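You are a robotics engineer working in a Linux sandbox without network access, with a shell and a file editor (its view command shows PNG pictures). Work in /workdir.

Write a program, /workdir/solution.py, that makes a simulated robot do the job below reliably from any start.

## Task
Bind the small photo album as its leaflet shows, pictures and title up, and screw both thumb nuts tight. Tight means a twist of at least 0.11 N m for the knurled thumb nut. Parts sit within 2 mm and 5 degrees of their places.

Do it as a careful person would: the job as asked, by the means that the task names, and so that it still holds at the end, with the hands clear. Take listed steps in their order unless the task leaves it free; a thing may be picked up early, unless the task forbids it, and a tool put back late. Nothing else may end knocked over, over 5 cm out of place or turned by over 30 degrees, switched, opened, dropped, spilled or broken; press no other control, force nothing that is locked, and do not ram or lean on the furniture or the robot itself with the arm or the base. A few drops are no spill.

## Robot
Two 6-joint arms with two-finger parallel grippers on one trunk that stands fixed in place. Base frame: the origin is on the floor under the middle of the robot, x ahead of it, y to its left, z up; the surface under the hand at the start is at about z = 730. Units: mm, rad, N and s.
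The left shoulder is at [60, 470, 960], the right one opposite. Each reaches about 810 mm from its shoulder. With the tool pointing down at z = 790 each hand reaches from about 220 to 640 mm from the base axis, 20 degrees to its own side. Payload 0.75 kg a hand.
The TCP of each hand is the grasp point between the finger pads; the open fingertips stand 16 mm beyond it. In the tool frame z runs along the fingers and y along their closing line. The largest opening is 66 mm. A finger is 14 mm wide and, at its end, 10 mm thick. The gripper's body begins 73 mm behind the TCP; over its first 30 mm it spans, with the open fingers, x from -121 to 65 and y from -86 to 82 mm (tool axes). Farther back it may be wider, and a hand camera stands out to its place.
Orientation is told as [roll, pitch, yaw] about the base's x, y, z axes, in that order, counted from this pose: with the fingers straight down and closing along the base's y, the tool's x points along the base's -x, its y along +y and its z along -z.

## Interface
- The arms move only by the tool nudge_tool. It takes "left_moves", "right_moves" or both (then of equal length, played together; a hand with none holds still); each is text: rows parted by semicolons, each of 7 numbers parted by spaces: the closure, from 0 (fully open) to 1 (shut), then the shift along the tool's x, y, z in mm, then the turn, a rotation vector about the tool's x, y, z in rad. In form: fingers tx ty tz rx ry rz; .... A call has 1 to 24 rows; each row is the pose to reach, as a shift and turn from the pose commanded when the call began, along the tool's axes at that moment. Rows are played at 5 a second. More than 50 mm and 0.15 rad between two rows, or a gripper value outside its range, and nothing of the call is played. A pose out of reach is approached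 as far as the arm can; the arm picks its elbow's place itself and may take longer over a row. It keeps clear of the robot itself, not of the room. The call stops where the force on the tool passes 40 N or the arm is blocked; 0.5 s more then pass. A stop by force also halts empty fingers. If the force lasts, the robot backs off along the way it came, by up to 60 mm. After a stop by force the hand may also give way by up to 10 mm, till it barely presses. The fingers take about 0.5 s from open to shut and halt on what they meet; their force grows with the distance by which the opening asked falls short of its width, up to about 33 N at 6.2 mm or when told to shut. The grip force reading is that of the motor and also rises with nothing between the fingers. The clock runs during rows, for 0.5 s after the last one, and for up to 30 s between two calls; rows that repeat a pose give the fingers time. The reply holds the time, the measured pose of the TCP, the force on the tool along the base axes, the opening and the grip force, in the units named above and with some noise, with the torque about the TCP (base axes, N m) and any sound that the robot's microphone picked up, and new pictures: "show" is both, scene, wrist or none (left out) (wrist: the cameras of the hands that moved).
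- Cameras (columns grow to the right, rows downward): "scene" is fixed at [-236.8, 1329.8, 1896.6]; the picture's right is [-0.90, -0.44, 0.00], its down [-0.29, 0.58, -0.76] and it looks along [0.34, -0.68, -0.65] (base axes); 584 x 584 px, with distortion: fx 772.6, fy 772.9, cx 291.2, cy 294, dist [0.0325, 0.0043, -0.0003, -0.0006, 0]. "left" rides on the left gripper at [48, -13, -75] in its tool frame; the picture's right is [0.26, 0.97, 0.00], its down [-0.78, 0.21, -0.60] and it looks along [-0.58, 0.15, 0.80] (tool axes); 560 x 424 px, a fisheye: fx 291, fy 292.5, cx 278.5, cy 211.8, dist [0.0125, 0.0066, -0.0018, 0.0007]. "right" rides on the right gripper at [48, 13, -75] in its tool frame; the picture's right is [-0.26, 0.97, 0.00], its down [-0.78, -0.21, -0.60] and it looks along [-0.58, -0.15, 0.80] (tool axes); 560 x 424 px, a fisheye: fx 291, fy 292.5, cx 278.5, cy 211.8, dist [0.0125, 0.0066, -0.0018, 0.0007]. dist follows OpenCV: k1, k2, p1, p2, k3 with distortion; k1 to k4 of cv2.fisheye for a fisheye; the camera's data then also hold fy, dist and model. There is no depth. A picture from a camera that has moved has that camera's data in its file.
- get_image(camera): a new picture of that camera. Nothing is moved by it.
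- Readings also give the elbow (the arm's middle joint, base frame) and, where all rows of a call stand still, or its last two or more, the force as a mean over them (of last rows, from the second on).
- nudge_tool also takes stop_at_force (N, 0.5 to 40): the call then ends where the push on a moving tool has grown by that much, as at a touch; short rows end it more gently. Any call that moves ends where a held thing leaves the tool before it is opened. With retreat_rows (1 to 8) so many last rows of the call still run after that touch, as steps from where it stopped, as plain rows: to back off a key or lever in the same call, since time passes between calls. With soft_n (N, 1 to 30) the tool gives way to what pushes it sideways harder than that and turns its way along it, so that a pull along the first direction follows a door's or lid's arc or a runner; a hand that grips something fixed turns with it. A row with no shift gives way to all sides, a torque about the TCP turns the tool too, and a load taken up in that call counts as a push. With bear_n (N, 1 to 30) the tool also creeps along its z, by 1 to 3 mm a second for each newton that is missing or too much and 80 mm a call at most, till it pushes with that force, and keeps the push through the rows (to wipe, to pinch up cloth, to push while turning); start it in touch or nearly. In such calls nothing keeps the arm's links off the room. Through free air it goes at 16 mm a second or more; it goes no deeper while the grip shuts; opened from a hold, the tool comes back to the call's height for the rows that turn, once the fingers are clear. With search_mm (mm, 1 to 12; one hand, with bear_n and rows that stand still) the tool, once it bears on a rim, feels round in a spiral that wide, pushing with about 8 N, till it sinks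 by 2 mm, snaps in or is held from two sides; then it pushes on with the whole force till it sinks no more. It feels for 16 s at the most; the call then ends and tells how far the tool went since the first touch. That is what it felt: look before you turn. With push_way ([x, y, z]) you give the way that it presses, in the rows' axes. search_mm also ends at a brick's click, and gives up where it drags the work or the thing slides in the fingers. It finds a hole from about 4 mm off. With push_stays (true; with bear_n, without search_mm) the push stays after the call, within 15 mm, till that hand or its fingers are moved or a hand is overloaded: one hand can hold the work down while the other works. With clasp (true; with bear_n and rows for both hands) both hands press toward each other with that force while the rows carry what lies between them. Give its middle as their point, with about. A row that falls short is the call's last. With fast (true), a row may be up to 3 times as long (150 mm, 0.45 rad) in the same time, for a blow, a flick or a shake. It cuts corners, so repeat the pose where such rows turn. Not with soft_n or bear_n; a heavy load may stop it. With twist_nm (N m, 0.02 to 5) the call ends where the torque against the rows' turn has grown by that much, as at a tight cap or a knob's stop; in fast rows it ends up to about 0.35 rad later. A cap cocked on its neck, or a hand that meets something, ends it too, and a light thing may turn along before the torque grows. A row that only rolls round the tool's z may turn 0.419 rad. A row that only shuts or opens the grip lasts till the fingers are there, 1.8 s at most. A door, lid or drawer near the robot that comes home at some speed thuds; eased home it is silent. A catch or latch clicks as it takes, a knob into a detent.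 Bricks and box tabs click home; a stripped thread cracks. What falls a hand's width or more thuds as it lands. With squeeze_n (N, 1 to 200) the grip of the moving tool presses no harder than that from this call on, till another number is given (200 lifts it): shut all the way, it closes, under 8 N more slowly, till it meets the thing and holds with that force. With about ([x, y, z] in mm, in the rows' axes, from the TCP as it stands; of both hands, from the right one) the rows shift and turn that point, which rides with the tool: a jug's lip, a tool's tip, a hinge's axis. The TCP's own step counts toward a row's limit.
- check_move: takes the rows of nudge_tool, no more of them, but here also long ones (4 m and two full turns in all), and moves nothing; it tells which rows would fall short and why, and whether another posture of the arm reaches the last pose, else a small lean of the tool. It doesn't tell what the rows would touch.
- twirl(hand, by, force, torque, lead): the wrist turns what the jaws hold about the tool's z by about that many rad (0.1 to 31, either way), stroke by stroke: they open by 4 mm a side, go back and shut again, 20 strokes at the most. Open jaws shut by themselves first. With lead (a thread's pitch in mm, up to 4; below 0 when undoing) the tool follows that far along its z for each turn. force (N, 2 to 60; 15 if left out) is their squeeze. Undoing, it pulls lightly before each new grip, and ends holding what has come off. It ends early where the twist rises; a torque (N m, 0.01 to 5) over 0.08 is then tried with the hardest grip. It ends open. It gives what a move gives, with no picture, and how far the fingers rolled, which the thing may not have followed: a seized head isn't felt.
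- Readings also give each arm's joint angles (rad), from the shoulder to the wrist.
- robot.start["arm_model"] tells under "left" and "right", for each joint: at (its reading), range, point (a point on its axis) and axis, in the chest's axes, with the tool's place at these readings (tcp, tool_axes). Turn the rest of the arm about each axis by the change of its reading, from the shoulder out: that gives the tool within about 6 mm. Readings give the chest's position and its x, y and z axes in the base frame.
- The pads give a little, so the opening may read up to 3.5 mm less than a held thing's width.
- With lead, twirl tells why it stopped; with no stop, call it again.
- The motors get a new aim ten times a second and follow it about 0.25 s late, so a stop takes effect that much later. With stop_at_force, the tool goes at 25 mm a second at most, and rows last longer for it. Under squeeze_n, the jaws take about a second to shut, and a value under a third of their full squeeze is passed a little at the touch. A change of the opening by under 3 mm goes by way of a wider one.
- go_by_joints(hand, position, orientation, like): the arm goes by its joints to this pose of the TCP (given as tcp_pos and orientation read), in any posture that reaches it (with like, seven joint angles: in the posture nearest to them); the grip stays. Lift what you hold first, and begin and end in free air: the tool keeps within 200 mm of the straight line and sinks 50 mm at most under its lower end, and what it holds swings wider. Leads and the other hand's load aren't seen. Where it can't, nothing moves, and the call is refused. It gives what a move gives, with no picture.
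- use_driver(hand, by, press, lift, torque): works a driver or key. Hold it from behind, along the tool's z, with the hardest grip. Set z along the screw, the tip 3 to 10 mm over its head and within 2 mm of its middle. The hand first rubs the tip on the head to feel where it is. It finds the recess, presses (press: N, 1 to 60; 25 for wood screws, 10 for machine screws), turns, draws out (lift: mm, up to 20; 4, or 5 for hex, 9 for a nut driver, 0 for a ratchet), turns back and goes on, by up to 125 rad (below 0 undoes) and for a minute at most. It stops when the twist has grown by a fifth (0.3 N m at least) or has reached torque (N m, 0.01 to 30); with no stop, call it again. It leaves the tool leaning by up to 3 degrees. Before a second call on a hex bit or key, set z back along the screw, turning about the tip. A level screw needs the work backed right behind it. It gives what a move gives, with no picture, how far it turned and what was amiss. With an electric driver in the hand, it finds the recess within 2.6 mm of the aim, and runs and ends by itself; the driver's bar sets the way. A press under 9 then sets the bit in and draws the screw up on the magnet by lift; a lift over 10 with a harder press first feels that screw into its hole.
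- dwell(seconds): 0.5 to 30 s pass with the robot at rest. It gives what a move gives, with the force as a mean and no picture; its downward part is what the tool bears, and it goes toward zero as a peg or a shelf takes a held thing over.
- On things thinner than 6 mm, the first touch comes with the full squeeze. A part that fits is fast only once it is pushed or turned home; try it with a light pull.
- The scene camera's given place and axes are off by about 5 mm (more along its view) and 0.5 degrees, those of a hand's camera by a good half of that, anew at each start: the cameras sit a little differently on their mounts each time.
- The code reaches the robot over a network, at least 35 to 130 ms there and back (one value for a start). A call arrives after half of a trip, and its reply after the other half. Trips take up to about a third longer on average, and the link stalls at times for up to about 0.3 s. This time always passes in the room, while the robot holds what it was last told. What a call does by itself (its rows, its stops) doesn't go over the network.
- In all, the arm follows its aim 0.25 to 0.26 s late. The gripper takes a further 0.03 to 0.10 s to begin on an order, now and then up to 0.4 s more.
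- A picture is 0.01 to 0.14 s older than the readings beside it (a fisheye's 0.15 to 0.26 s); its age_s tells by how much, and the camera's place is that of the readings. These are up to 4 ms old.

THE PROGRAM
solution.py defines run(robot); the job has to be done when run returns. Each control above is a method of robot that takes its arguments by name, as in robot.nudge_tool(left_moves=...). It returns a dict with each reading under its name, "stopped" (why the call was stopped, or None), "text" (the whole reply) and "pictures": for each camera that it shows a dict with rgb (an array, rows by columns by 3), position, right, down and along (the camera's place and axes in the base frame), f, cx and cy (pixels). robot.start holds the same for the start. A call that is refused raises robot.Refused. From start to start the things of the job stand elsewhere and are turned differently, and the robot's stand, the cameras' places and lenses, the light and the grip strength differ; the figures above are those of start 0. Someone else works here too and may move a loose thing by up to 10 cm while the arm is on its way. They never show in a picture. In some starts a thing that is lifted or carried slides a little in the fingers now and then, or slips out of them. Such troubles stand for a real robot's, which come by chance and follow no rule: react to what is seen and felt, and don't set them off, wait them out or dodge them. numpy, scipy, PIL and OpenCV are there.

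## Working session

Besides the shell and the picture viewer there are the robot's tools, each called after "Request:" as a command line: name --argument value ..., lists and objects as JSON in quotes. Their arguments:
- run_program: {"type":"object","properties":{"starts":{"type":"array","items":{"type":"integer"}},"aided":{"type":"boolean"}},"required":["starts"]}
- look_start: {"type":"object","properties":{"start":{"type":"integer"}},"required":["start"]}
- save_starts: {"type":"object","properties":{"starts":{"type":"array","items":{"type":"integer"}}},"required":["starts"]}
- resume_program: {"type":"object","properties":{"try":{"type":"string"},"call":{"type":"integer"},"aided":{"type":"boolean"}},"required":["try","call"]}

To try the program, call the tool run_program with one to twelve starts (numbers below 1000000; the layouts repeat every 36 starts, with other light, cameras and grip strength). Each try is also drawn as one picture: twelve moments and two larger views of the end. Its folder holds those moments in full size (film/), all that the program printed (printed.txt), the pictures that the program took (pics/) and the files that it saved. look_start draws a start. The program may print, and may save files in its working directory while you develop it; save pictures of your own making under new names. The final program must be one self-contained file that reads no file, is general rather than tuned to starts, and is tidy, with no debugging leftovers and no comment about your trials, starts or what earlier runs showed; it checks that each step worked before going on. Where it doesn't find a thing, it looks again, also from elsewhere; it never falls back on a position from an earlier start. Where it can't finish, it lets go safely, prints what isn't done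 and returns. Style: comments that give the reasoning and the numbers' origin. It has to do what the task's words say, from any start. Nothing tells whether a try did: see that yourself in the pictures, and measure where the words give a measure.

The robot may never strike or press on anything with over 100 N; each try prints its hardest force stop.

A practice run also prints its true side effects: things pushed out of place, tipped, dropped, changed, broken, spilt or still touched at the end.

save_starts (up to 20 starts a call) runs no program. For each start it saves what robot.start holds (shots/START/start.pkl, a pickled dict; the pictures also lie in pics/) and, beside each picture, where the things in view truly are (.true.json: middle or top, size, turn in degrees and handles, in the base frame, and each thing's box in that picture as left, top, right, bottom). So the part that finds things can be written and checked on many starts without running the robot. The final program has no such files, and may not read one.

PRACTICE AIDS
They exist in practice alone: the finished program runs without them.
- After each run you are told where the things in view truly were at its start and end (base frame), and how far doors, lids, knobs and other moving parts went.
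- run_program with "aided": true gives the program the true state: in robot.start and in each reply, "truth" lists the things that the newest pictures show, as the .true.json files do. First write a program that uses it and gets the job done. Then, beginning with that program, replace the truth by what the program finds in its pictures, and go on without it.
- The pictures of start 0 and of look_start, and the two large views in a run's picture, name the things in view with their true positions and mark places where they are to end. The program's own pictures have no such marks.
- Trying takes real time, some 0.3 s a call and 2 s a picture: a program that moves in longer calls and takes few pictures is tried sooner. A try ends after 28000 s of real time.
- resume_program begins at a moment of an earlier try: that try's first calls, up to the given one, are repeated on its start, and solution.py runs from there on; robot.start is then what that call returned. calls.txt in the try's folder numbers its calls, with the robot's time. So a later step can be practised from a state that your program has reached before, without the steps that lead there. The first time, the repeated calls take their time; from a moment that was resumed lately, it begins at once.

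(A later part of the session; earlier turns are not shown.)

```bash
cd /workdir; cat src/k_job.py
```

```text
# ------------------------------------------------------------------------------------- the job

# Where to aim, relative to the posts, when a part has met their tips instead of going on.
RETRIES = [(0, 0), (0, 0), (0, 1.6), (0, -1.6), (1.6, 0), (-1.6, 0)]
EMPTY = 0.6         # an opening; the thinnest part, a page's board, holds the fingers wider apart
STROKE = 2.85       # the last joint tightens from this reading to its negative; its range is 3.14
# N m: a little over the 0.11 that is asked for. The arm stops late and so twists on until the pads
# slip on the nut's rim, which they do from about 0.14 N m with a weak grip.
TWIST = 0.125

MOST_STEPS, MOST_SETBACKS, MOST_SEARCHES = 90, 12, 3    # the job itself takes about 30 steps


class Job(Hands):
    """Does one step after another, each chosen by what the pictures show at that time."""

    def __init__(self, robot):
        super().__init__(robot)
        self.scene, self.failures, self.searches = None, [], 0
        self.part, self.hold = None, None       # what is in the hand, and how
        self.waiting = None     # the same for the left hand, while both hold something
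        self.low_edge = 1       # which of its long edges, by its own y, was nearer the fingertips

    @property
    def done(self):
        return self.scene is not None and sum(self.scene.nutted.values()) == 2

    def step(self):
        if self.scene is None:
            self.scene = self.survey()
            tell(self.scene, self.arms)  # dbg
            topple(self)  # dbg
        for x, tight in self.scene.nutted.items():
            if not tight:
                return self.screw(x)
        for part in self.scene.parts:
            if self.scene.is_threaded(part.shape, part.pose):
                return self.accept(part)
        plan = choose(self.scene, self.arms, self.failures)
        if plan is None:
            self.searches += 1
            say('search for', self.scene.next_shape.name)  # dbg
            self.search(self.scene, self.searches)
            tell(self.scene)  # dbg
            return
        plan = self.approach(plan)
        if isinstance(plan, Pull):
            self.pull(plan)
        elif plan:
            wedge = plan.wedge and inverse(plan.part.pose) @ plan.wedge.pose
            self.take(plan)
            if plan.wedge:
                self.unwedge(plan.wedge, wedge)
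            elif not (plan.wanted and self.seat() or plan.part.shape.is_blank and self.turn_over()):
                self.lay_down()

    def approach(self, plan):
        """Looks at a part from close by. Returns the plan as it then stands, if it still holds."""
        self.use(plan.arm)
        say('PLAN', describe(plan))  # dbg
        self.arm.grip(FULL_OPENING)
        far, near = plan.stations(self.scene)
        self.arm.travel(far)
        views = [self.arm.look()]
        self.arm.glide(near)
        views.append(self.arm.look())
        self.scene.update(views)
        if not plan.part.seen:      # it may have been moved between the two pictures
            say('  unseen')  # dbg
            self.arm.glide(far)
            self.scene.update([views[1], self.arm.look()])
            self.arm.glide(near)
        anew = choose(self.scene, self.arms, self.failures, plan)
        say('  anew', describe(anew))  # dbg
        if anew is None or anew.arm is not plan.arm or anew.part is not plan.part:
            return None
        step = step_between(plan.tool, anew.tool)
        if np.linalg.norm(step[:3]) > 35 or np.linalg.norm(step[3:]) > 0.4:
            return None
        return anew

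    def take(self, plan):
        arm, part, shape = self.arm, plan.part, plan.part.shape
        arm.grip(opening_for(shape))
        arm.glide(backed(plan.tool, 28), 10)
        arm.glide(backed(plan.tool, 14), 6)
        arm.trim(backed(plan.tool, 14), [(0, 0, FINGERTIP)], 0.9)
        self.failures.append(plan.tool)
        # Fingers that can't reach the full depth are pressed lightly on what is beneath them.
        arm.sink(arm.tool[2, 3] - plan.tool[2, 3] + min(plan.lift, 3.0), 4)
        say('  down', sb(plan.tool, arm.tool))  # dbg
        arm.relax()
        try:
            arm.grip(0)
        except Stopped:     # the fingers have scraped along what is beneath them
            arm.take_aim()
            arm.grip(0)
        say('  closed', arm.opening, sb(plan.tool, arm.tool))  # dbg
        if not EMPTY < arm.opening < shape.width + 3:
            self.scene.parts.remove(part)       # if it is there, the next pictures will show it
            raise Setback(f"the fingers missed the {shape.name}")
        self.part, self.hold = part, centred(shape, inverse(arm.tool) @ part.pose, arm.opening)
        self.low_edge = np.sign(part.pose[:3, 1] @ arm.tool[:3, 2])
        # A part that reaches under the edge of the robot's stand is drawn out as it rises.
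        below, under = arm.tool, STAND_FRONT + 5 - carry(part.pose, shape.top())[:, 0].min()
        if under > 0:
            arm.glide(backed(below, 20), 8)
        arm.glide(pose((max(under, 0), 0, 0)) @ backed(below, 45), 8)
        view = self.measure_hold()
        self.failures.pop()
        if rider := self.scene.rider(part, arm.tool @ self.hold, view):
            arm.glide(backed(below, 12), 8)
            arm.glide(below, 4, free=False)
            self.let_go(arm.tool @ self.hold).riders.append(rider)
            raise Setback(f"the {rider.shape.name} comes up with the {shape.name}")
        self.scene.ground.free[self.scene.ground.cells(carry(part.pose, shape.top(2, 6)))] = 1

    def may_hold(self, shape):
        """Whether the opening suits a part; a page may be held by its photos, 36 mm wide."""
        least = 30 if shape.is_page else shape.width - 5
        return least < self.arm.opening < shape.width + 3

    def measure_hold(self):
        """Measures how the part sits in the fingers, where it may slide; returns the picture."""
        arm, shape = self.arm, self.part.shape
        view = arm.look()
        if not self.may_hold(shape):
            raise Setback(f"the {shape.name} has slipped")
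        roll = 0.005 if shape is SPACER_STRIP else 0.06     # a spacer is too narrow to show it
        doubts = [spread(3, 1, 2, roll, 0.06, 0.015), spread(10, 2, 6, 2.5 * roll, 0.25, 0.03)]
        if shape is NUT:
            doubts = [spread(2, 0.5, 1, 0.01, 0.01, 0.01), spread(4, 0.5, 3, 0.01, 0.01, 0.01)]
        for doubt in doubts:
            fit = Fit(shape, [view], arm.tool @ self.hold, doubt)
            say('  hold', sb(self.hold, inverse(arm.tool) @ fit.pose), 'n%d %.2f' % (fit.support, fit.share), arm.opening)  # dbg
            if believable(fit) and fit.share > 0.5:
                break
        if believable(fit):
            self.hold = inverse(arm.tool) @ fit.pose
        elif shape is not NUT:      # the fingers hide most of a nut
            raise Setback(f"the {shape.name} isn't to be seen in the fingers")
        return view

    def let_go(self, place):
        """Opens the fingers and draws back; the part is taken to lie at this pose."""
        arm, part = self.arm, self.part
        arm.relax()
        arm.grip(opening_for(part.shape))
        self.part = None
        part.put_at(place)
        arm.glide(backed(arm.tool, 50), 8)
        arm.grip(FULL_OPENING)
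        return part

    def seat(self):
        """Puts the held part in its place. Returns False if it can't be done with this hold."""
        plan = plan_seating(self.scene, self.arm, self.part, self.hold)
        if plan is None:
            return False
        return (self.set_on_post if self.part.shape is NUT else self.thread)(plan[0])

    def holding(self, place, height, aside=(0, 0)):
        """The tool's pose that has the held part at a height over a place."""
        return pose((*aside, height)) @ place @ inverse(self.hold)

    def heights(self):
        """How far each hole of the held part is above its seat."""
        return self.scene.offsets(self.part.shape, self.arm.tool @ self.hold)[1]

    def thread(self, seat):
        """Lowers a leaf over both posts. It is on once it has sunk well below their tips."""
        arm, shape, tips = self.arm, self.part.shape, POST_TOP - self.scene.stack_height
        arm.travel(self.holding(seat, tips + 35))
        self.measure_hold()
        for aside in RETRIES:
            plan = plan_seating(self.scene, arm, self.part, self.hold, [seat])
            if plan is None:
                return False
            arm.glide(self.holding(seat, tips + 15, aside), 7)
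            arm.glide(self.holding(seat, tips + 5, aside), 4)
            self.measure_hold()
            arm.trim(self.holding(seat, tips + 5, aside), carry(self.hold, shape.holes), 0.6)
            say('  over', sb(raised(seat, tips), arm.tool @ self.hold))  # dbg
            depth = np.clip(tips - plan[1], 7, 10)
            arm.sink(self.heights().mean() - tips + depth, 3)
            self.measure_hold()
            say('  in', sb(raised(seat, tips), arm.tool @ self.hold), self.heights() - tips, 'lift %.1f' % plan[1])  # dbg
            if self.heights().max() < tips - depth / 2:
                if self.heights().mean() > plan[1] + 2:
                    arm.glide(self.holding(seat, plan[1]), 4, free=False)
                self.inspect(self.let_go(seat))
                return True
            arm.glide(raised(arm.tool, 25), 6, free=False)
        raise Setback(f"the {shape.name} doesn't go onto the posts")

    def set_on_post(self, seat):
        """Lowers a nut onto its post, where it holds so that lifting it would lift the album.

        It sinks by only 3.5 mm, and a picture doesn't tell its height that well. So it is first
        touched down on the front cover, 35 mm from the post.
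        """
        arm, scene = self.arm, self.scene
        beside = seat.copy()
        beside[:3, 3] = carry(scene.jig, (0.45 * scene.free_post, 10, scene.stack_height))
        arm.travel(self.holding(beside, 30))
        for aside in RETRIES:
            self.measure_hold()
            arm.glide(self.holding(beside, 20), 8)
            arm.glide(self.holding(beside, 3), 4)
            if not arm.touch_down(5):
                raise Setback("the nut doesn't meet the front cover")
            # The picture is sure only across its line of sight.
            nut = arm.tool @ self.hold
            sight = nut[:3, 3] - arm.kinematics.camera_pose(arm.joints)[:3, 3]
            say('  gauge %.1f' % (nut[2, 3] - beside[2, 3]))  # dbg
            self.hold = inverse(arm.tool) @ pose(sight * (beside - nut)[2, 3] / sight[2]) @ nut
            arm.glide(self.holding(beside, 28), 8)
            arm.glide(self.holding(seat, NUT_SINKS + 18, aside), 8)
            arm.glide(self.holding(seat, NUT_SINKS + 5, aside), 4)
            if arm.trim(self.holding(seat, NUT_SINKS + 5, aside), [self.hold[:3, 3]], 0.5) > 2:
                arm.glide(raised(arm.tool, 15), 6)
                continue
            say('  over', sb(seat, arm.tool @ self.hold))  # dbg
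            arm.sink(self.heights()[0], 3)
            arm.touch_down(3)
            say('  in', sb(seat, arm.tool @ self.hold))  # dbg
            miss, height = scene.offsets(NUT, arm.tool @ self.hold)
            if miss[0] < 4 and height[0] < 0.6 * NUT_SINKS:
                self.let_go(seat)
                return True
            arm.glide(raised(arm.tool, 20), 6, free=False)
        raise Setback("the nut doesn't go onto its post")

    def inspect(self, part):
        """Measures where a part that was just let go has come to lie."""
        views = [self.arm.look()]
        self.arm.glide(backed(self.arm.tool, 40))
        views.append(self.arm.look())
        fit = confirmed(part.shape, views, part.pose, spread(2, 2, 3, 0.04, 0.04, 0.02), part.shape is NUT)
        say('  PLACED', part.shape.name, fit and (sb(part.pose, fit.pose), round(fit.support), round(fit.share, 2)))  # dbg
        if fit:
            part.take_over(fit)
        else:
            self.scene.parts.remove(part)
            self.look_at(self.scene, part.middle)

    def accept(self, part):
        """Takes a part that is on the posts into the album."""
        scene = self.scene
        if part.shape is NUT:
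            scene.nutted[scene.free_post] = False
        else:
            if scene.offsets(part.shape, part.pose)[1].max() > 2.5:
                self.press_down(part)
            scene.stacked.append(part.shape)
        scene.parts.remove(part)
        self.failures.clear()
        self.searches = 0
        say('DONE', part.shape.name)  # dbg

    def upright_over(self, spot):
        """Takes the arm that best reaches a spot, and returns its tool's pose, fingertips there."""
        places = [tool_pose(*spot + (0, 0, FINGERTIP), yaw) for yaw in np.arange(8) * np.pi / 4]
        options = [(reach_costs(arm, place[None])[0] + 0.1 * (arm is not self.arm), arm, place)
                   for arm in self.arms for place in places if arm.reaches(place, raised(place, 60))]
        if not options:
            raise Setback("no hand reaches the posts")
        _, arm, place = min(options, key=lambda option: option[0])
        self.use(arm)
        return place

    def press_down(self, part):
        """Pushes a leaf that hangs on the posts down, beside the hole that is higher."""
        say('  press down', self.scene.offsets(part.shape, part.pose))  # dbg
        higher = max(part.shape.holes, key=lambda hole: carry(part.pose, hole)[2])
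        spot = carry(part.pose, higher * (0.6, 1, 1))
        place = self.upright_over(np.r_[spot[:2], JIG_TOP + self.scene.stack_height])
        self.arm.grip(0)
        self.arm.travel(raised(place, 45))
        self.arm.glide(raised(place, -2), 4, free=False)
        self.arm.glide(raised(place, 45), 10)

    def lay_down(self):
        """Lays the held part where it is out of the way and easy to take again."""
        arm, part = self.arm, self.part
        grasp = inverse(self.hold)
        if part.shape is NUT:       # as nearly upright as the hand can set it down
            grasp = (tool_pose(0, 0, NUT_HEAD + 1.5, 0, np.clip(tilt_of(grasp), TILTS[0], TILTS[-1]))
                     @ pose(-carry(self.hold, (0, 0, NUT_HEAD))))
        elif arm.opening < part.shape.height + 1:   # on its edge; leaning, it falls back as it lay
            grasp = (pose((0, self.low_edge * part.shape.width / 2, 2), (self.low_edge * 0.35, 0, 0))
                     @ inverse(centred(SPACER_STRIP, self.hold, 0)))
        place = plan_parking(self.scene, self.arms, arm, part, grasp)
        say('  lay down', place is not None and show(place))  # dbg
        if place is None:
            place, grasp = part.pose, inverse(self.hold)
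        arm.travel(backed(place @ grasp, 45))
        if part.shape is not NUT:
            with contextlib.suppress(Setback):      # if it can't be seen, it is laid down blindly
                self.measure_hold()
                grasp = inverse(self.hold)
        arm.glide(backed(place @ grasp, 14), 10)
        arm.glide(place @ grasp, 5, free=False)
        self.let_go(place).laid = True

    def turn_over(self):
        """Tips the held leaf onto its other side. Returns False if this hold doesn't allow it."""
        plan = plan_turning(self.scene, self.arm, self.part, inverse(self.hold))
        say('  turn over', plan and (show(plan[0]), plan[1], self.arm.joints_for(plan[0])))  # dbg
        if plan is None:
            return False
        tool, spot = plan
        self.arm.travel(raised(tool, 120))
        self.arm.glide(raised(tool, 15))
        self.arm.glide(raised(tool, -2), 5, free=False)
        self.scene.parts.remove(self.let_go(pose(spot)))
        self.look_at(self.scene, spot)
        tell(self.scene)  # dbg
        return True

    def unwedge(self, spacer, wedge):
        """Works a spacer out of the held page with the other hand, and lays both down."""
        holder, (left, right), shunned = self.arm, self.arms, []
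        shunned = variant(wedge)  # dbg
        helper = right if holder is left else left
        holder.glide(raised(holder.tool, 940 - holder.tool[2, 3]))
        while True:
            draw = Draw(wedge, inverse(self.hold), shunned)
            place = plan_parting(holder, helper, self.hold, draw) if draw.cost < np.inf else None
            if place is None or len(shunned) > 2:
                raise Setback("a spacer stays stuck in a page")
            say('  parting', show(place), show(wedge), 'way', draw.way, draw.length, 'H', draw.holding[:2, 3], 'B', draw.helping[:2, 3])  # dbg
            holder.travel(place @ inverse(self.hold))
            self.measure_hold()
            parting, apart = Parting(holder, helper, self.hold, draw), False
            try:
                apart = parting.work()
            finally:
                global CAP; CAP = 0  # dbg
                self.hold, wedge = parting.hold, parting.spacer
                for arm in self.arms:
                    arm.take_aim()
                if apart or not has_hold_of(holder, PAGES[0]) or holder.squeeze < 10:
                    self.draw_apart({holder: (self.part, self.hold), helper: (spacer, parting.grip)})
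                else:
                    helper.grip(SPACER_WIDTH + 23)
                    helper.glide(helper.tool @ pose((0, 0, -70)))
                    helper.park()
            if apart:
                return self.get_clear()
            shunned.append(draw.way)
            if holder.robot.last_time > 1000: raise Setback('time')  # dbg

    def draw_apart(self, loads):
        """Takes the hands away from each other, and measures how each holds its load by now.

        The left hand is the one to wait, since the table reaches under it where it parks.
        """
        left, right = self.arms
        for arm in self.arms:
            self.arm, (self.part, self.hold) = arm, loads[arm]
            with contextlib.suppress(Setback):
                arm.glide(arm.tool @ pose((0, 0, -70)))
                left.park() if arm is left else right.travel(tool_pose(400, -100, 960, np.pi))
                self.measure_hold()
            arm.take_aim()
            if arm is left:
                self.waiting = self.part, self.hold

    def pull(self, plan):
        arm = self.arm
        self.failures.append(plan.tool)
        arm.grip(0)
        arm.glide(plan.tool @ pose((0, 0, -40)), 10)
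        arm.glide(plan.tool @ pose((0, 0, -12)), 8)
        arm.glide(raised(plan.tool, -1.5), 4, free=False)
        say('  hook', sb(plan.tool, arm.tool))  # dbg
        arm.glide(pose(plan.way) @ raised(plan.tool, -1.5), 6, free=False)
        arm.glide(pose(-0.15 * plan.way) @ raised(arm.tool, 8), 6, free=False)
        arm.rise()
        self.scene.parts.remove(plan.part)
        self.look_at(self.scene, plan.part.middle + plan.way / 2)

    def screw(self, x):
        """Runs a nut down its post, in strokes of the last joint alone, until it resists twice.

        The arm stops a quarter of a second late, and meanwhile the fingers roll off a nut that is
        fast. So the strokes are slow, and slower still once the nut has resisted.
        """
        top = self.upright_over(self.scene.post(x)[:3, 3] - (0, 0, 1))
        arm, resisted = self.arm, False
        top = top @ pose(rotation=(0, 0, arm.joints_for(top)[5] * arm.kinematics.unscrews - STROKE))
        arm.grip(opening_for(NUT))
        arm.travel(raised(top, 30))
        for stroke in range(16):
            place = raised(top, -0.5 * min(stroke, 6))      # the nut sinks 0.7 mm with a stroke
            miss = (arm.tool - place)[:3, 3]
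            if np.linalg.norm(miss) > 4:
                arm.glide(raised(place, 14), 6)
                arm.glide(raised(place, 1), 4)
            elif miss[2] > 1:
                arm.press(miss[2])
            arm.trim(place, [(0, 0, FINGERTIP)], 0.6 if stroke == 0 or resisted else 1.2)
            arm.relax()
            arm.grip(0)
            if not self.may_hold(NUT):
                del self.scene.nutted[x]
                raise Setback("there is no nut on the post")
            before = arm.tool  # dbg
            if stroke % 8 == 0 and not resisted:        # a light push makes the thread catch
                arm.press(3)
            try:
                arm.roll(*((STROKE - 1.5, 0.07) if resisted else (-STROKE, 0.22)), twist_nm=TWIST)
                resisted = False
                say('    ', stroke, 'free', (before - place)[:3, 3], (arm.tool - place)[:3, 3], arm.last[arm.side + '_ft_torque'][2], arm.last[arm.side + '_gripper_force'])  # dbg
            except Stopped as stop:
                twisted = "torque" in str(stop)
                self.scene.nutted[x], resisted = resisted and twisted, twisted
                say('    ', stroke, 'STOP', (before - place)[:3, 3], (arm.tool - place)[:3, 3], 'at %.2f' % (arm.joints[5] * arm.kinematics.unscrews), arm.last[arm.side + '_gripper_force'])  # dbg
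                arm.take_aim()
            arm.relax()
            arm.grip(opening_for(NUT))
            spy(arm, stroke)  # dbg
            if self.scene.nutted[x]:
                arm.glide(raised(arm.tool, 50), 8)
                return
            if np.linalg.norm((arm.tool - place)[:2, 3]) > 3:
                arm.glide(raised(arm.tool, 20), 6)
            arm.roll(STROKE)
        raise Setback("the nut doesn't come tight")

    def get_clear(self):
        """After a setback: draws the hand up and lays down what it still holds."""
        arm, scene = self.arm, self.scene
        arm.take_aim()
        arm.grip(0 if self.part else min(FULL_OPENING, max(arm.opening + 8, opening_for(NUT))))
        if self.part and arm.opening < EMPTY:
            scene.parts.remove(self.part)
            self.part = None
        elif self.part and scene.is_threaded(self.part.shape, arm.tool @ self.hold):
            self.let_go(arm.tool @ self.hold)
        arm.rise()
        if self.part:
            self.lay_down()
        if self.waiting:
            self.use(self.arms[0])
            (self.part, self.hold), self.waiting = self.waiting, None
            self.get_clear()

    def recover(self):
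        """Gets clear and looks at what has become of the spot where the hand was."""
        spot = carry(self.arm.tool, (0, 0, FINGERTIP))
        self.get_clear()
        if self.scene:
            self.look_at(self.scene, spot)
            tell(self.scene)  # dbg

    def work(self):
        """Goes on until the album is bound, or until too many steps have failed."""
        setbacks, shaken = [], False
        for _ in range(MOST_STEPS):
            try:
                if shaken:
                    self.recover()
                shaken = False
                self.step()
            except (Setback, self.arm.robot.Refused, np.linalg.LinAlgError) as setback:
                say('SETBACK', setback)  # dbg
                setbacks, shaken = setbacks + [setback], True
            if self.done or len(setbacks) > MOST_SETBACKS or self.searches > MOST_SEARCHES:
                break
            if self.arm.robot.n > CAP: break  # dbg
        print('setbacks', len(setbacks), 'calls', self.arm.robot.n, 'cpu %.0f' % time.process_time())  # dbg
        if setbacks and not self.done:
            print(f"The last setback was that {setbacks[-1]}.")

    def leave(self):
        """Lets go of whatever is still held, takes the hand away and tells what isn't done."""
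        for act in (self.get_clear, self.arm.park):
            with contextlib.suppress(Setback, self.arm.robot.Refused):
                act()
        stacked, nutted = (self.scene.stacked, self.scene.nutted) if self.scene else ([], {})
        undone = [f"the {shape.name} isn't on the posts" for shape in LEAVES[len(stacked):]]
        undone += ["a thumb nut isn't tight"] * (2 - sum(nutted.values()))
        print("Not done: " + "; ".join(undone) + "." if undone else "The album is bound.")


def centred(shape, hold, opening):
    """A hold as the jaws make it: they turn a part square and push it to their middle."""
    if shape is NUT:
        return pose((0, -carry(hold, (0, 0, NUT_HEAD))[1], 0)) @ hold
    side = np.sign(hold[1, 1])
    along = unit(hold[:3, 0] * (1, 0, 1))
    across = (0, side, 0) if shape is SPACER_STRIP else unit(hold[:3, 1] - hold[:3, 1] @ along * along)
    # A page that is held by its photos sits off the middle; the pads give by about 1.3 mm.
    aside = side * max(0.0, shape.width - opening - 1.3) / 2 * shape.is_page
    return pose((hold[0, 3], aside, hold[2, 3]),
                np.column_stack([along, across, np.cross(along, across)]))


def run(robot):
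    robot = Tap(robot)  # dbg
    job = Job(robot)
    try:
        job.work()
    finally:
        job.leave()
```

```bash
cd /workdir; cat src/h_scene.py; cat src/y_dbg.py
```

```text
# ----------------------------------------------------------------------------------- the scene

PARTS_LEVEL = 747.0     # most parts lie on a rest, with their upper side at about this height
UNMOVED = spread(1.5, 1.5, 1, 0.02, 0.012, 0.015)       # how a part seems to move between postures


def shown(view, colour, points):
    """How likely each point is to show a material, and whether the picture holds it at all."""
    pixels = view.pixels(points).reshape(1, -1, 2)
    return sample(view.colour(colour), pixels)[0], sample(view.clear, pixels)[0] > 0


def share_shown(views, colour, points):
    likes, seen = np.hstack([shown(view, colour, points) for view in views])
    return (likes * seen).sum() / max(seen.sum(), len(points) / 5)


def plausible(fit):
    """Whether a part could rest there; the leaflet's drawings stand upright and higher."""
    lean = abs(fit.pose[2, 0]) if fit.shape is SPACER_STRIP else lean_of(fit.pose)
    return 715 < fit.pose[2, 3] < 800 and (fit.shape is NUT or lean < 0.7)


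def sightings_in(view, shapes):
    """What a picture shows of these kinds of parts. The finds stay with the picture."""
    unsought = [shape for shape in shapes if shape not in view.sightings]
    plan = Plan(view, PARTS_LEVEL) if unsought else None
    for shape in unsought:
        view.sightings[shape] = [Sighting(fit) for fit in find_in_view(shape, plan)
                                 if plausible(fit)]
    return [sighting for shape in shapes for sighting in view.sightings[shape]]


def jig_shown(view, place):
    """How clearly a picture shows pine around the back cover and posts on it, if it lies so."""
    rim = np.vstack([patch(190, 0, middle=(0, 42 * a)) for a in (-1, 1)])
    posts = [np.array([(x, HOLE_Y, z) for z in range(10, 33, 2)]) for x in (-HOLE_X, HOLE_X)]
    return (share_shown([view], "pine", carry(place, rim))
            * min(share_shown([view], "brass", carry(place, post)) for post in posts)) ** 2


def landmarks(views):
    """Sightings of the covers and pages, for a calibration; as yet they may differ by 45 mm."""
    shapes, chosen = [BACK_COVER, FRONT_COVER, *PAGES], []
    finds = [(view, sighting) for view in views for sighting in sightings_in(view, shapes)]
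    for shape in shapes:
        own = sorted(((view, s, s.place()) for view, s in finds if s.key is shape),
                     key=lambda find: find[1].support)
        votes = np.array([jig_shown(view, place) if shape is BACK_COVER else sighting.support
                          for view, sighting, place in own])
        if len(own) and votes.max() > 0.05:
            agree = np.array([[np.linalg.norm((a - b)[:2, 3]) < 45 and a[:3, 0] @ b[:3, 0] > 0.9
                               for *_, a in own] for *_, b in own])
            best = itertools.compress(own, agree[np.argmax(agree @ votes)])
            chosen += {view: sighting for view, sighting, _ in best}.values()
    return chosen


class Ground:
    """Where the pictures have shown free table and pine wood; newer pictures outweigh older."""

    CELL = 3.0
    SPOTS = grid(np.arange(100, 790, CELL), np.arange(-520, 680, CELL))

    def __init__(self):
        self.free, self.pine, self.table = np.zeros((3, *self.SPOTS.shape[:2]), np.float32)

    def add(self, view):
        eye = view.pose[:3, 3] - (0, 0, TABLE)
        slant = np.linalg.norm(self.SPOTS[..., :2] - eye[:2], axis=2) / eye[2]
        trust = np.clip(1.4 - slant, 0, 0.7)        # none beyond 55 degrees off the plumb
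        for height in (TABLE + 15, TABLE + 1):      # a rest's top and foot
            pixels = view.pixels(self.SPOTS + (0, 0, height))
            weight = trust * sample(view.clear, pixels)
            pine, bare = (sample(view.colour(name), pixels) for name in ("pine", "bare"))
            self.pine += weight * bare * (pine - 2 * (bare - pine) - self.pine) / 2
        self.free += weight * (sample(view.colour("table"), pixels) - self.free)
        # The table is what lies between the larger patches of its wood.
        wood = cv2.findNonZero(np.uint8(cv2.blur(self.free, (9, 9)) > 0.6))
        if wood is not None:
            cv2.fillConvexPoly(self.table, cv2.convexHull(wood), 1)

    def cells(self, points):
        """The indices of the cells that hold these points."""
        index = np.int32((points[..., :2] - self.SPOTS[0, 0, :2]) / self.CELL + 0.5)
        return tuple(np.clip(index[..., 1 - k], 0, self.free.shape[k] - 1) for k in (0, 1))

    def rests(self, jig):
        """Pose and length of each rest: the rectangle that takes in most pine and least table."""
        pine, found = self.pine * self.table, []
        pine[self.cells(carry(jig, patch(260, 104, step=2)))] = -0.3
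        for length in REST_LENGTHS:
            size = (round(length / self.CELL) | 1, round(REST_WIDTH / self.CELL) | 1)
            best, place = 0.1 * size[0] * size[1], None
            for turned, place_of in turned_maps(pine, pine > 0.3, self.SPOTS, (self.CELL,) * 2,
                                                (40, 16), 1.5):
                _, score, _, cell = cv2.minMaxLoc(box_sum(turned, size))
                if score > best:
                    best, place = score, raised(place_of(*cell), TABLE)
            if place is not None:
                found.append((place, length))
                pine[self.cells(carry(place, patch(length + 12, REST_WIDTH + 12, step=2)))] = -0.3
        return found


def same_spot(shape, place, other):
    if shape is NUT:
        return np.linalg.norm((place - other)[:2] @ (0, 0, NUT_HEIGHT / 2, 1)) < 14
    return overlap(place, other, shape.width) > 0.45


class Part:
    """A loose part as it was last seen."""

    def __init__(self, shape, place):
        self.shape, self.support = shape, 0
        self.seen = False       # by the latest pictures
        self.laid = False       # where it lies, by the robot
        self.riders = []        # the parts that came up with it when it was lifted
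        self.put_at(place)

    def put_at(self, place):
        self.pose, self.covariance, self.views = place, spread(5, 5, 5, 0.1, 0.1, 0.1), []

    def take_over(self, fit):
        """Adopts a new fit, but keeps the pictures that showed the part better."""
        before = self.middle
        self.pose, self.covariance, self.seen = fit.pose, fit.covariance, True
        moved = np.linalg.norm(self.middle - before)
        if moved > 5 or fit.support > 0.4 * self.support:
            self.support, self.views = fit.support, fit.views
        self.laid = self.laid and moved < 20

    @property
    def middle(self):
        return carry(self.pose, (0, 0, self.shape.height / 2))

    @property
    def may_be_rolled(self):
        """Whether a spacer may lean sideways, which the pictures hardly show.

        Rolled by over 11 degrees, its diagonal, it turns on in the jaws and levers the posts over.
        Only one that rests on two different heights can lie so, unless it was laid there with care.
        """
        pitch, roll = abs(self.pose[2, :2])
        return self.shape is SPACER_STRIP and not self.laid and (pitch > 0.035 or roll > 0.26)

    def is_at(self, place):
        return same_spot(self.shape, place, self.pose)

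    def gap_over(self, points):
        """How far the part's underside is above each point; NaN where it isn't above or below."""
        up = self.pose[2, :3]
        own = carry(inverse(self.pose), points)
        gaps = -own[:, 2] / up[2]
        inside = (abs(own + gaps[:, None] * up)[:, :2] < (LENGTH / 2, self.shape.width / 2)).all(1)
        return np.where(inside, gaps, np.nan)

    def meets(self, other):
        """Whether the two overlap as seen from above."""
        return other is not self and any(
            np.isfinite(flat.gap_over(carry(part.pose, part.shape.top(3)))).any()
            for flat, part in ((self, other), (other, self)) if flat.shape is not NUT)

    def is_wedged_in(self, page):
        """Whether this is a spacer that runs over a page's board and on under its photos."""
        if self.shape is not SPACER_STRIP or not page.shape.is_page:
            return False
        if self in page.riders and page in self.riders:
            return True
        points = carry(self.pose, patch(LENGTH - 4, 6, SPACER, 2))
        x, y, _ = carry(inverse(page.pose), points).T
        board, photos = (points[(abs(x) < 80) & (low < y) & (y < high)]
                         for low, high in ((13, 27), (-24, 5)))
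        return (len(board) > 15 and len(photos) > 40 and bool(self.views)
                and share_shown(self.views, "grey", board) > 0.6
                and share_shown(self.views, "grey", photos) < 0.2)

    def lies_on(self, other):
        """Whether this part is in the way of lifting another."""
        if not self.meets(other):
            return False
        if self.is_wedged_in(other) or other.is_wedged_in(self):
            return self.shape.is_page
        if self in other.riders or other in self.riders:
            return self in other.riders
        if self.shape is NUT:
            return other.gap_over(self.middle[None])[0] < 0
        points = carry(other.pose, other.shape.top(3) * (1, 1, 0.5))
        gaps = self.gap_over(points) + self.shape.thickness / 2
        shared = np.isfinite(gaps)
        if shared.sum() < 3:
            return False
        evidence = np.clip(gaps[shared].mean() / 5, -1, 1)
        # Where a spacer meets a leaf, the colour tells better than the heights which is on top.
        for spacer, leaf, sign in ((self, other, 1), (other, self, -1)):
            if spacer.shape is SPACER_STRIP and leaf.shape not in (SPACER_STRIP, NUT):
                for view in spacer.views:
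                    grey, seen = shown(view, "grey", points[shared])
                    evidence += sign * ((2 * grey - 1) * seen).sum() / (len(grey) + 40)
        return evidence > 0


class Scene:
    """The jig, the rests and the parts that are not yet on the posts."""

    def __init__(self, jig):
        self.jig = flat_pose(*jig[:2, 3], JIG_TOP, yaw_of(jig))
        self.ground, self.rests, self.parts = Ground(), [], []
        self.stacked = []       # the leaves on the posts
        self.nutted = {}        # for each post that has a nut, by its x: whether that is tight

    @property
    def stack_height(self):
        """The height at which the next leaf will rest; a spacer is as thick as the photos."""
        return COVER + sum(shape.thickness for shape in self.stacked)

    @property
    def next_shape(self):
        return (LEAVES + [NUT])[len(self.stacked)]

    @property
    def free_post(self):
        return -HOLE_X if HOLE_X in self.nutted else HOLE_X

    def seats(self, shape):
        """The poses in which a part of this kind is in its place, if its turn were now."""
        if shape is NUT:
            return [self.post(self.free_post) @ flat_pose(0, 0, -NUT_SINKS, yaw)
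                    for yaw in np.arange(12) * np.pi / 6]
        seat = self.jig @ pose((0, HOLE_Y - shape.hole_y, self.stack_height))
        return [seat, seat @ HALF_TURN] if shape is SPACER_STRIP else [seat]

    def post(self, x):
        """The pose of a post's tip."""
        return self.jig @ pose((x, HOLE_Y, POST_TOP))

    def offsets(self, shape, place):
        """For each hole of a part at this pose: its distance from its post, and its height over
        the place where it belongs."""
        seat = min(self.seats(shape), key=lambda seat: -seat[:3, 0] @ place[:3, 0])
        misses = carry(place, shape.holes) - carry(seat, shape.holes)
        return np.linalg.norm(misses[:, :2], axis=1), misses[:, 2]

    def is_threaded(self, shape, place):
        """Whether the part whose turn it is has the posts through its holes, if it lies so."""
        aside, above = self.offsets(shape, place)
        if shape is NUT:    # one that stands beside the post is 8 mm from it at least
            return shape is self.next_shape and aside[0] < 6 and above[0] < NUT_SINKS + 2
        return (shape is self.next_shape and aside.max() < 3 and place[2, 2] > 0.95
                and -5 < above.min() and above.max() < POST_TOP - self.stack_height - 3)

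    def is_over_seat(self, part):
        """Whether a loose part reaches over the stack."""
        points = carry(inverse(self.jig), carry(part.pose, part.shape.top()))
        over = (abs(points[:, :2]) < (LENGTH / 2 + 2, LEAF_WIDTH / 2 + 2)).all(1)
        return (over & (points[:, 2] > self.stack_height + 1)).any()

    def surface(self, without):
        """Points, a millimetre apart, on the upper side of everything but one part."""
        fixtures = [(raised(self.jig, TABLE - JIG_TOP), JIG)]
        fixtures += [(place, rest_patches(length)) for place, length in self.rests]
        points = [carry(place, patch(length, width, height, 1, middle))
                  for place, patches in fixtures for length, width, height, middle in patches]
        # Beside a spacer the photos of the page below stand as high as the spacer will.
        top = self.stacked[-1] if self.stacked else BACK_COVER
        top = PAGES[0] if top.is_page else BACK_COVER
        things = [(top, raised(self.jig, self.stack_height - top.thickness))]
        things += [(NUT, self.post(x)) for x in self.nutted]
        things += [(part.shape, part.pose) for part in self.parts if part is not without]
        return np.vstack(points + [carry(place, shape.top(1)) for shape, place in things])

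    def wedge_in(self, part):
        """The spacer, if any, that is stuck in a part."""
        return next((other for other in self.parts if other.is_wedged_in(part)), None)

    def burden_of(self, part):
        """The first part, if any, that lies on a part or on the spacer that is stuck in it."""
        wedge = self.wedge_in(part)
        return next((other for other in self.parts if other is not part
                     and (other.lies_on(part) or wedge and other.lies_on(wedge))), None)

    def rider(self, part, lifted, view):
        """The neighbour, if any, that has come up with a part that is now at the pose `lifted`."""
        for other in filter(part.meets, self.parts):
            up, down = (Fit(other.shape, [view], move @ other.pose, spread(4, 4, 4, 0.1, 0.1, 0.05))
                        for move in (lifted @ inverse(part.pose), np.eye(4)))
            say('  rider?', other.shape.name, 'up %.0f %.2f down %.0f %.2f' % (up.support, up.share, down.support, down.share))  # dbg
            if (believable(up) and up.share > 0.45 and up.support > 1.3 * down.support
                    and not other.is_wedged_in(part)):
                return other
        return None

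    def of(self, shape):
        return [part for part in self.parts if part.shape is shape]

    def update(self, views):
        """Takes in new pictures, made with empty hands."""
        shapes, due = dict.fromkeys(LEAVES[len(self.stacked):] + [NUT]), self.next_shape
        for view in views:
            self.ground.add(view)
            sightings_in(view, shapes)
        self.rests = self.ground.rests(self.jig)
        parts = [part for shape in shapes for part in self.revise(shape, views)]
        if due in BLANKS and not any(part.shape is due and part.seen for part in parts):
            if blanks := self.revise(BLANKS[due], views):
                parts = blanks + [part for part in parts if part.shape is not due]
        self.parts = [part for part in parts if not self.is_mirage(part, parts)]

    def revise(self, shape, views):
        """The parts of one kind: those that the pictures confirm or at least don't rule out."""
        known, fits, found = self.of(shape), [], []
        finds = [(view, sighting) for view in views for sighting in sightings_in(view, [shape])]
        for view, sighting in sorted(finds, key=lambda find: -find[1].support):
            guess = sighting.place()
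            on_table = self.ground.table[self.ground.cells(guess[:3, 3])]
            if on_table and not any(same_spot(shape, guess, fit.pose) for _, fit in fits):
                fit = confirmed(shape, views, guess, first_doubt(view, guess), shape is NUT)
                fits += [(fit.support, fit)] if fit else []
        # What is known of a part counts too, unless a fresh find explains the pictures better.
        for part in known:
            part.seen = False
            fit = confirmed(shape, views, part.pose, part.covariance + UNMOVED)
            fits += [(1.2 * fit.support, fit)] if fit else []
        for _, fit in sorted(fits, key=lambda entry: -entry[0]):
            if not any(part.is_at(fit.pose) for part in found):
                found.append(next((part for part in known
                                   if part.is_at(fit.pose) and part not in found),
                                  Part(shape, fit.pose)))
                found[-1].take_over(fit)
        unseen = [part for part in known if part not in found
                  and not any(other.is_at(part.pose) for other in found)
                  and share_shown(views, "bare", carry(part.pose, shape.core)) < 0.35 + 0.3 * (shape is NUT)]
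        parts = sorted(found, key=lambda part: -part.support) + unseen
        return parts if shape in (SPACER_STRIP, NUT) else parts[:1]

    def is_mirage(self, part, parts):
        """Whether a find is a part that is in its place already, or a spot in a photo."""
        if part.shape is SPACER_STRIP and self.stacked:
            top = self.seats(SPACER_STRIP)[0]
            below = part.middle[2] < top[2, 3] - 1 or self.stacked[-1] is SPACER_STRIP
            aside = np.linalg.norm(carry(inverse(top), part.middle)[1:])
            return below and part.is_at(top) and aside < 9
        if part.shape is NUT:
            on_post = any(part.is_at(self.post(x)) for x in self.nutted)
            around = part.middle + ring(6) * 6
            return on_post or any((leaf.gap_over(around) > -PAGE_PHOTOS).all()
                                  for leaf in parts if leaf.shape.is_page)
        return False


def confirmed(shape, views, guess, doubt, any_way_up=False):
    """A fit to the four pictures that show a spot best, if two of them bear it out."""
    def worth(view):
        seen = shown(view, "bare", carry(guess, shape.top(10)))[1].mean()
        return seen / np.linalg.norm(view.pose[:3, 3] - guess[:3, 3]) ** 2 if seen > 0.25 else 0

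    views = sorted(filter(worth, views), key=worth)[-4:]
    if len(views) < 2:
        return None
    fit = Fit(shape, views, guess, doubt)
    if any_way_up and believable(fit):
        fit = fit_nut(views, fit.pose)
    least = (8, 0.5) if shape is NUT else (12, 0.25)
    agreeing = sum(w.sum() > least[0] and w.mean() > least[1] for w in fit.weights if len(w))
    solid = share_shown(views, "bare", carry(fit.pose, shape.core)) < 0.2
    if shape.is_blank:      # photos or a title would take up two fifths of one half
        halves = [carry(fit.pose, patch(150, 24, shape.thickness, middle=(0, y))) for y in (-9, 9)]
        solid = all(share_shown(views, shape.colour, half) > 0.8 for half in halves)
    return fit if believable(fit) and plausible(fit) and agreeing >= 2 and solid else None
import pickle, time, sys, os, types, io
LOG = []
LIVE = [None]


def say(*a):
    if LIVE[0] is None or LIVE[0].__dict__.get('offline'):
        print(*a)
    else:
        with open('say.txt', 'a') as f:
            print('[%d %.0fs]' % (LIVE[0].n, time.process_time()), *a, file=f)


CAP = 1250


def spy(arm, stroke):
    if 'truth' in arm.robot.start and stroke > 4:
        r = arm.play([arm.aim] * 2, show='wrist')
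        say('      spy', [(t['centre'], t['yaw']) for t in r['truth'] if 'nut' in t['name'] and t['centre'][2] > 770])


def record(arm, what, data):
    if what == 'look':
        data.number = LIVE[0].n
    elif what == 'follow':
        LOG.append(dict(n=LIVE[0].n, h=arm.side, aim=arm.aim, q=arm.joints, **data))


class Tap:
    """Logs the replies (without pictures' pixels) so that a try can be replayed offline."""
    def __init__(self, robot, n=0):
        self.robot, self.n, self.start, self.Refused = robot, n, robot.start, robot.Refused
        LIVE[0] = self
        np.set_printoptions(precision=2, suppress=True, linewidth=200)
        self.keep('start', {}, robot.start)

    def keep(self, name, args, reply):
        slim = dict(reply, pictures={k: {a: b for a, b in p.items() if a != 'rgb'} for k, p in (reply.get('pictures') or {}).items()})
        with open('calls.pkl', 'ab') as f:
            pickle.dump((self.n, name, args, slim), f)

    def __getattr__(self, name):
        def call(**args):
            reply = getattr(self.robot, name)(**args)
            self.n += 1
            self.last_time = reply.get('time', 0)
            self.keep(name, args, reply)
            sounds = [l for l in reply['text'].split('\n') if 'sound' in l or 'heard' in l]
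            if reply.get('stopped') or sounds:
                say('   !', name, str(reply.get('stopped'))[:150], sounds)
            return reply
        return call


def named():
    return {k: v for k, v in [(s.name, s) for s in globals().values() if isinstance(s, Shape)] + [(s.name, s) for s in PAGES]
            + [(k, v) for k, v in globals().items() if isinstance(v, type) and v.__module__ == Shape.__module__]}


def freeze(obj, path):
    names = {id(v): k for k, v in named().items()}

    class P(pickle.Pickler):
        def persistent_id(self, o):
            if o is LIVE[0]:
                return 'robot'
            if isinstance(o, np.ndarray) and o.shape[:2] == (424, 560):
                return 'picture'
            return names.get(id(o))
    with open(path, 'wb') as f:
        P(f).dump(obj)


def thaw(path):
    names = dict(named(), robot=LIVE[0], picture=None)

    class U(pickle.Unpickler):
        def persistent_load(self, k):
            return names[k]
    with open(path, 'rb') as f:
        return U(f).load()


def show(p):
    return np.r_[p[:3, 3], np.degrees(np.arctan2(p[2, 1], p[2, 2])), np.degrees(-np.arcsin(p[2, 0])), np.degrees(yaw_of(p))].round(1)


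def sb(a, b):
    s = step_between(a, b)
    return np.r_[s[:3], np.degrees(s[3:])].round(1)


def tell(scene, arms=None):
    if arms and not LIVE[0].__dict__.get('offline'):
        pickle.dump(([(a.kinematics.errors, a.cast) for a in arms], scene.jig), open('cal.pkl', 'wb'))
    say('  scene:', '; '.join('%s %s n%d' % (p.shape.name[:3], show(p.pose).round().astype(int).tolist(), p.support) for p in scene.parts),
        '| rests', [show(r)[[0, 1, 5]].round().astype(int).tolist() for r, _ in scene.rests])


def describe(p):
    if p is None:
        return 'None'
    g = inverse(p.part.pose) @ p.tool
    return '%s %s %s cost %.1f at %s n%d off %.0f tilt %.0f ask %.0f %s' % (
        type(p).__name__, p.part.shape.name, p.arm.side, p.cost, show(p.part.pose), p.part.support, carry(g, (0, 0, 16))[0] * -np.sign(g[1, 1]),
        np.degrees(tilt_of(p.tool)), np.degrees(g[2, 1]), 'lift %.1f %s' % (p.lift, 'direct' * p.direct) if isinstance(p, Grasp) else p.way)




def start_number():
    import re
    m = re.search(r'start(\d+)', os.getcwd())
    return int(m.group(1)) if m else 0


KNOWN = {19: (2, -68, 45, -70), 20: (2, 54, -11, -63), 24: (0, 59, 8, 70), 27: (0, -51, 21, 38), 28: (2, -11, -56, -37), 32: (2, 2, 41, -42), 33: (2, 9, 73, 54)}


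def topple(job):
    """wedge experiment: the wedged page is due first"""
    global CAP
    k, x, y, yaw = KNOWN[start_number() % 36]
    page = job.scene.of(PAGES[k])[0]
    true = page.pose @ flat_pose(x, y, 0, np.radians(yaw))
    spacer = max(job.scene.of(SPACER_STRIP), key=lambda s: overlap(s.pose, true, 15))
    say('WEDGE', page.shape.name, show(inverse(page.pose) @ spacer.pose), (x, y, yaw), spacer.is_wedged_in(page))
    page.riders.append(spacer)
    spacer.riders.append(page)
    LEAVES[0] = page.shape
    CAP = 250


def variant(wedge):
    return []


def peek(parting):
    a, b = parting.holder, parting.helper
    r = command({a: [a.aim] * 2, b: [b.aim] * 2}, show='wrist')
    LOG.append(dict(n=LIVE[0].n, hold=parting.hold, grip=parting.grip, wedge=parting.spacer, holder=a.side))
    pickle.dump(LOG, open('log.pkl', 'wb'))
    say('        truth', [(t['name'][:8], t['centre'], t['yaw'], t['tilt']) for t in r.get('truth', []) if t['centre'][2] > 800 and t['centre'][0] < 650])
```

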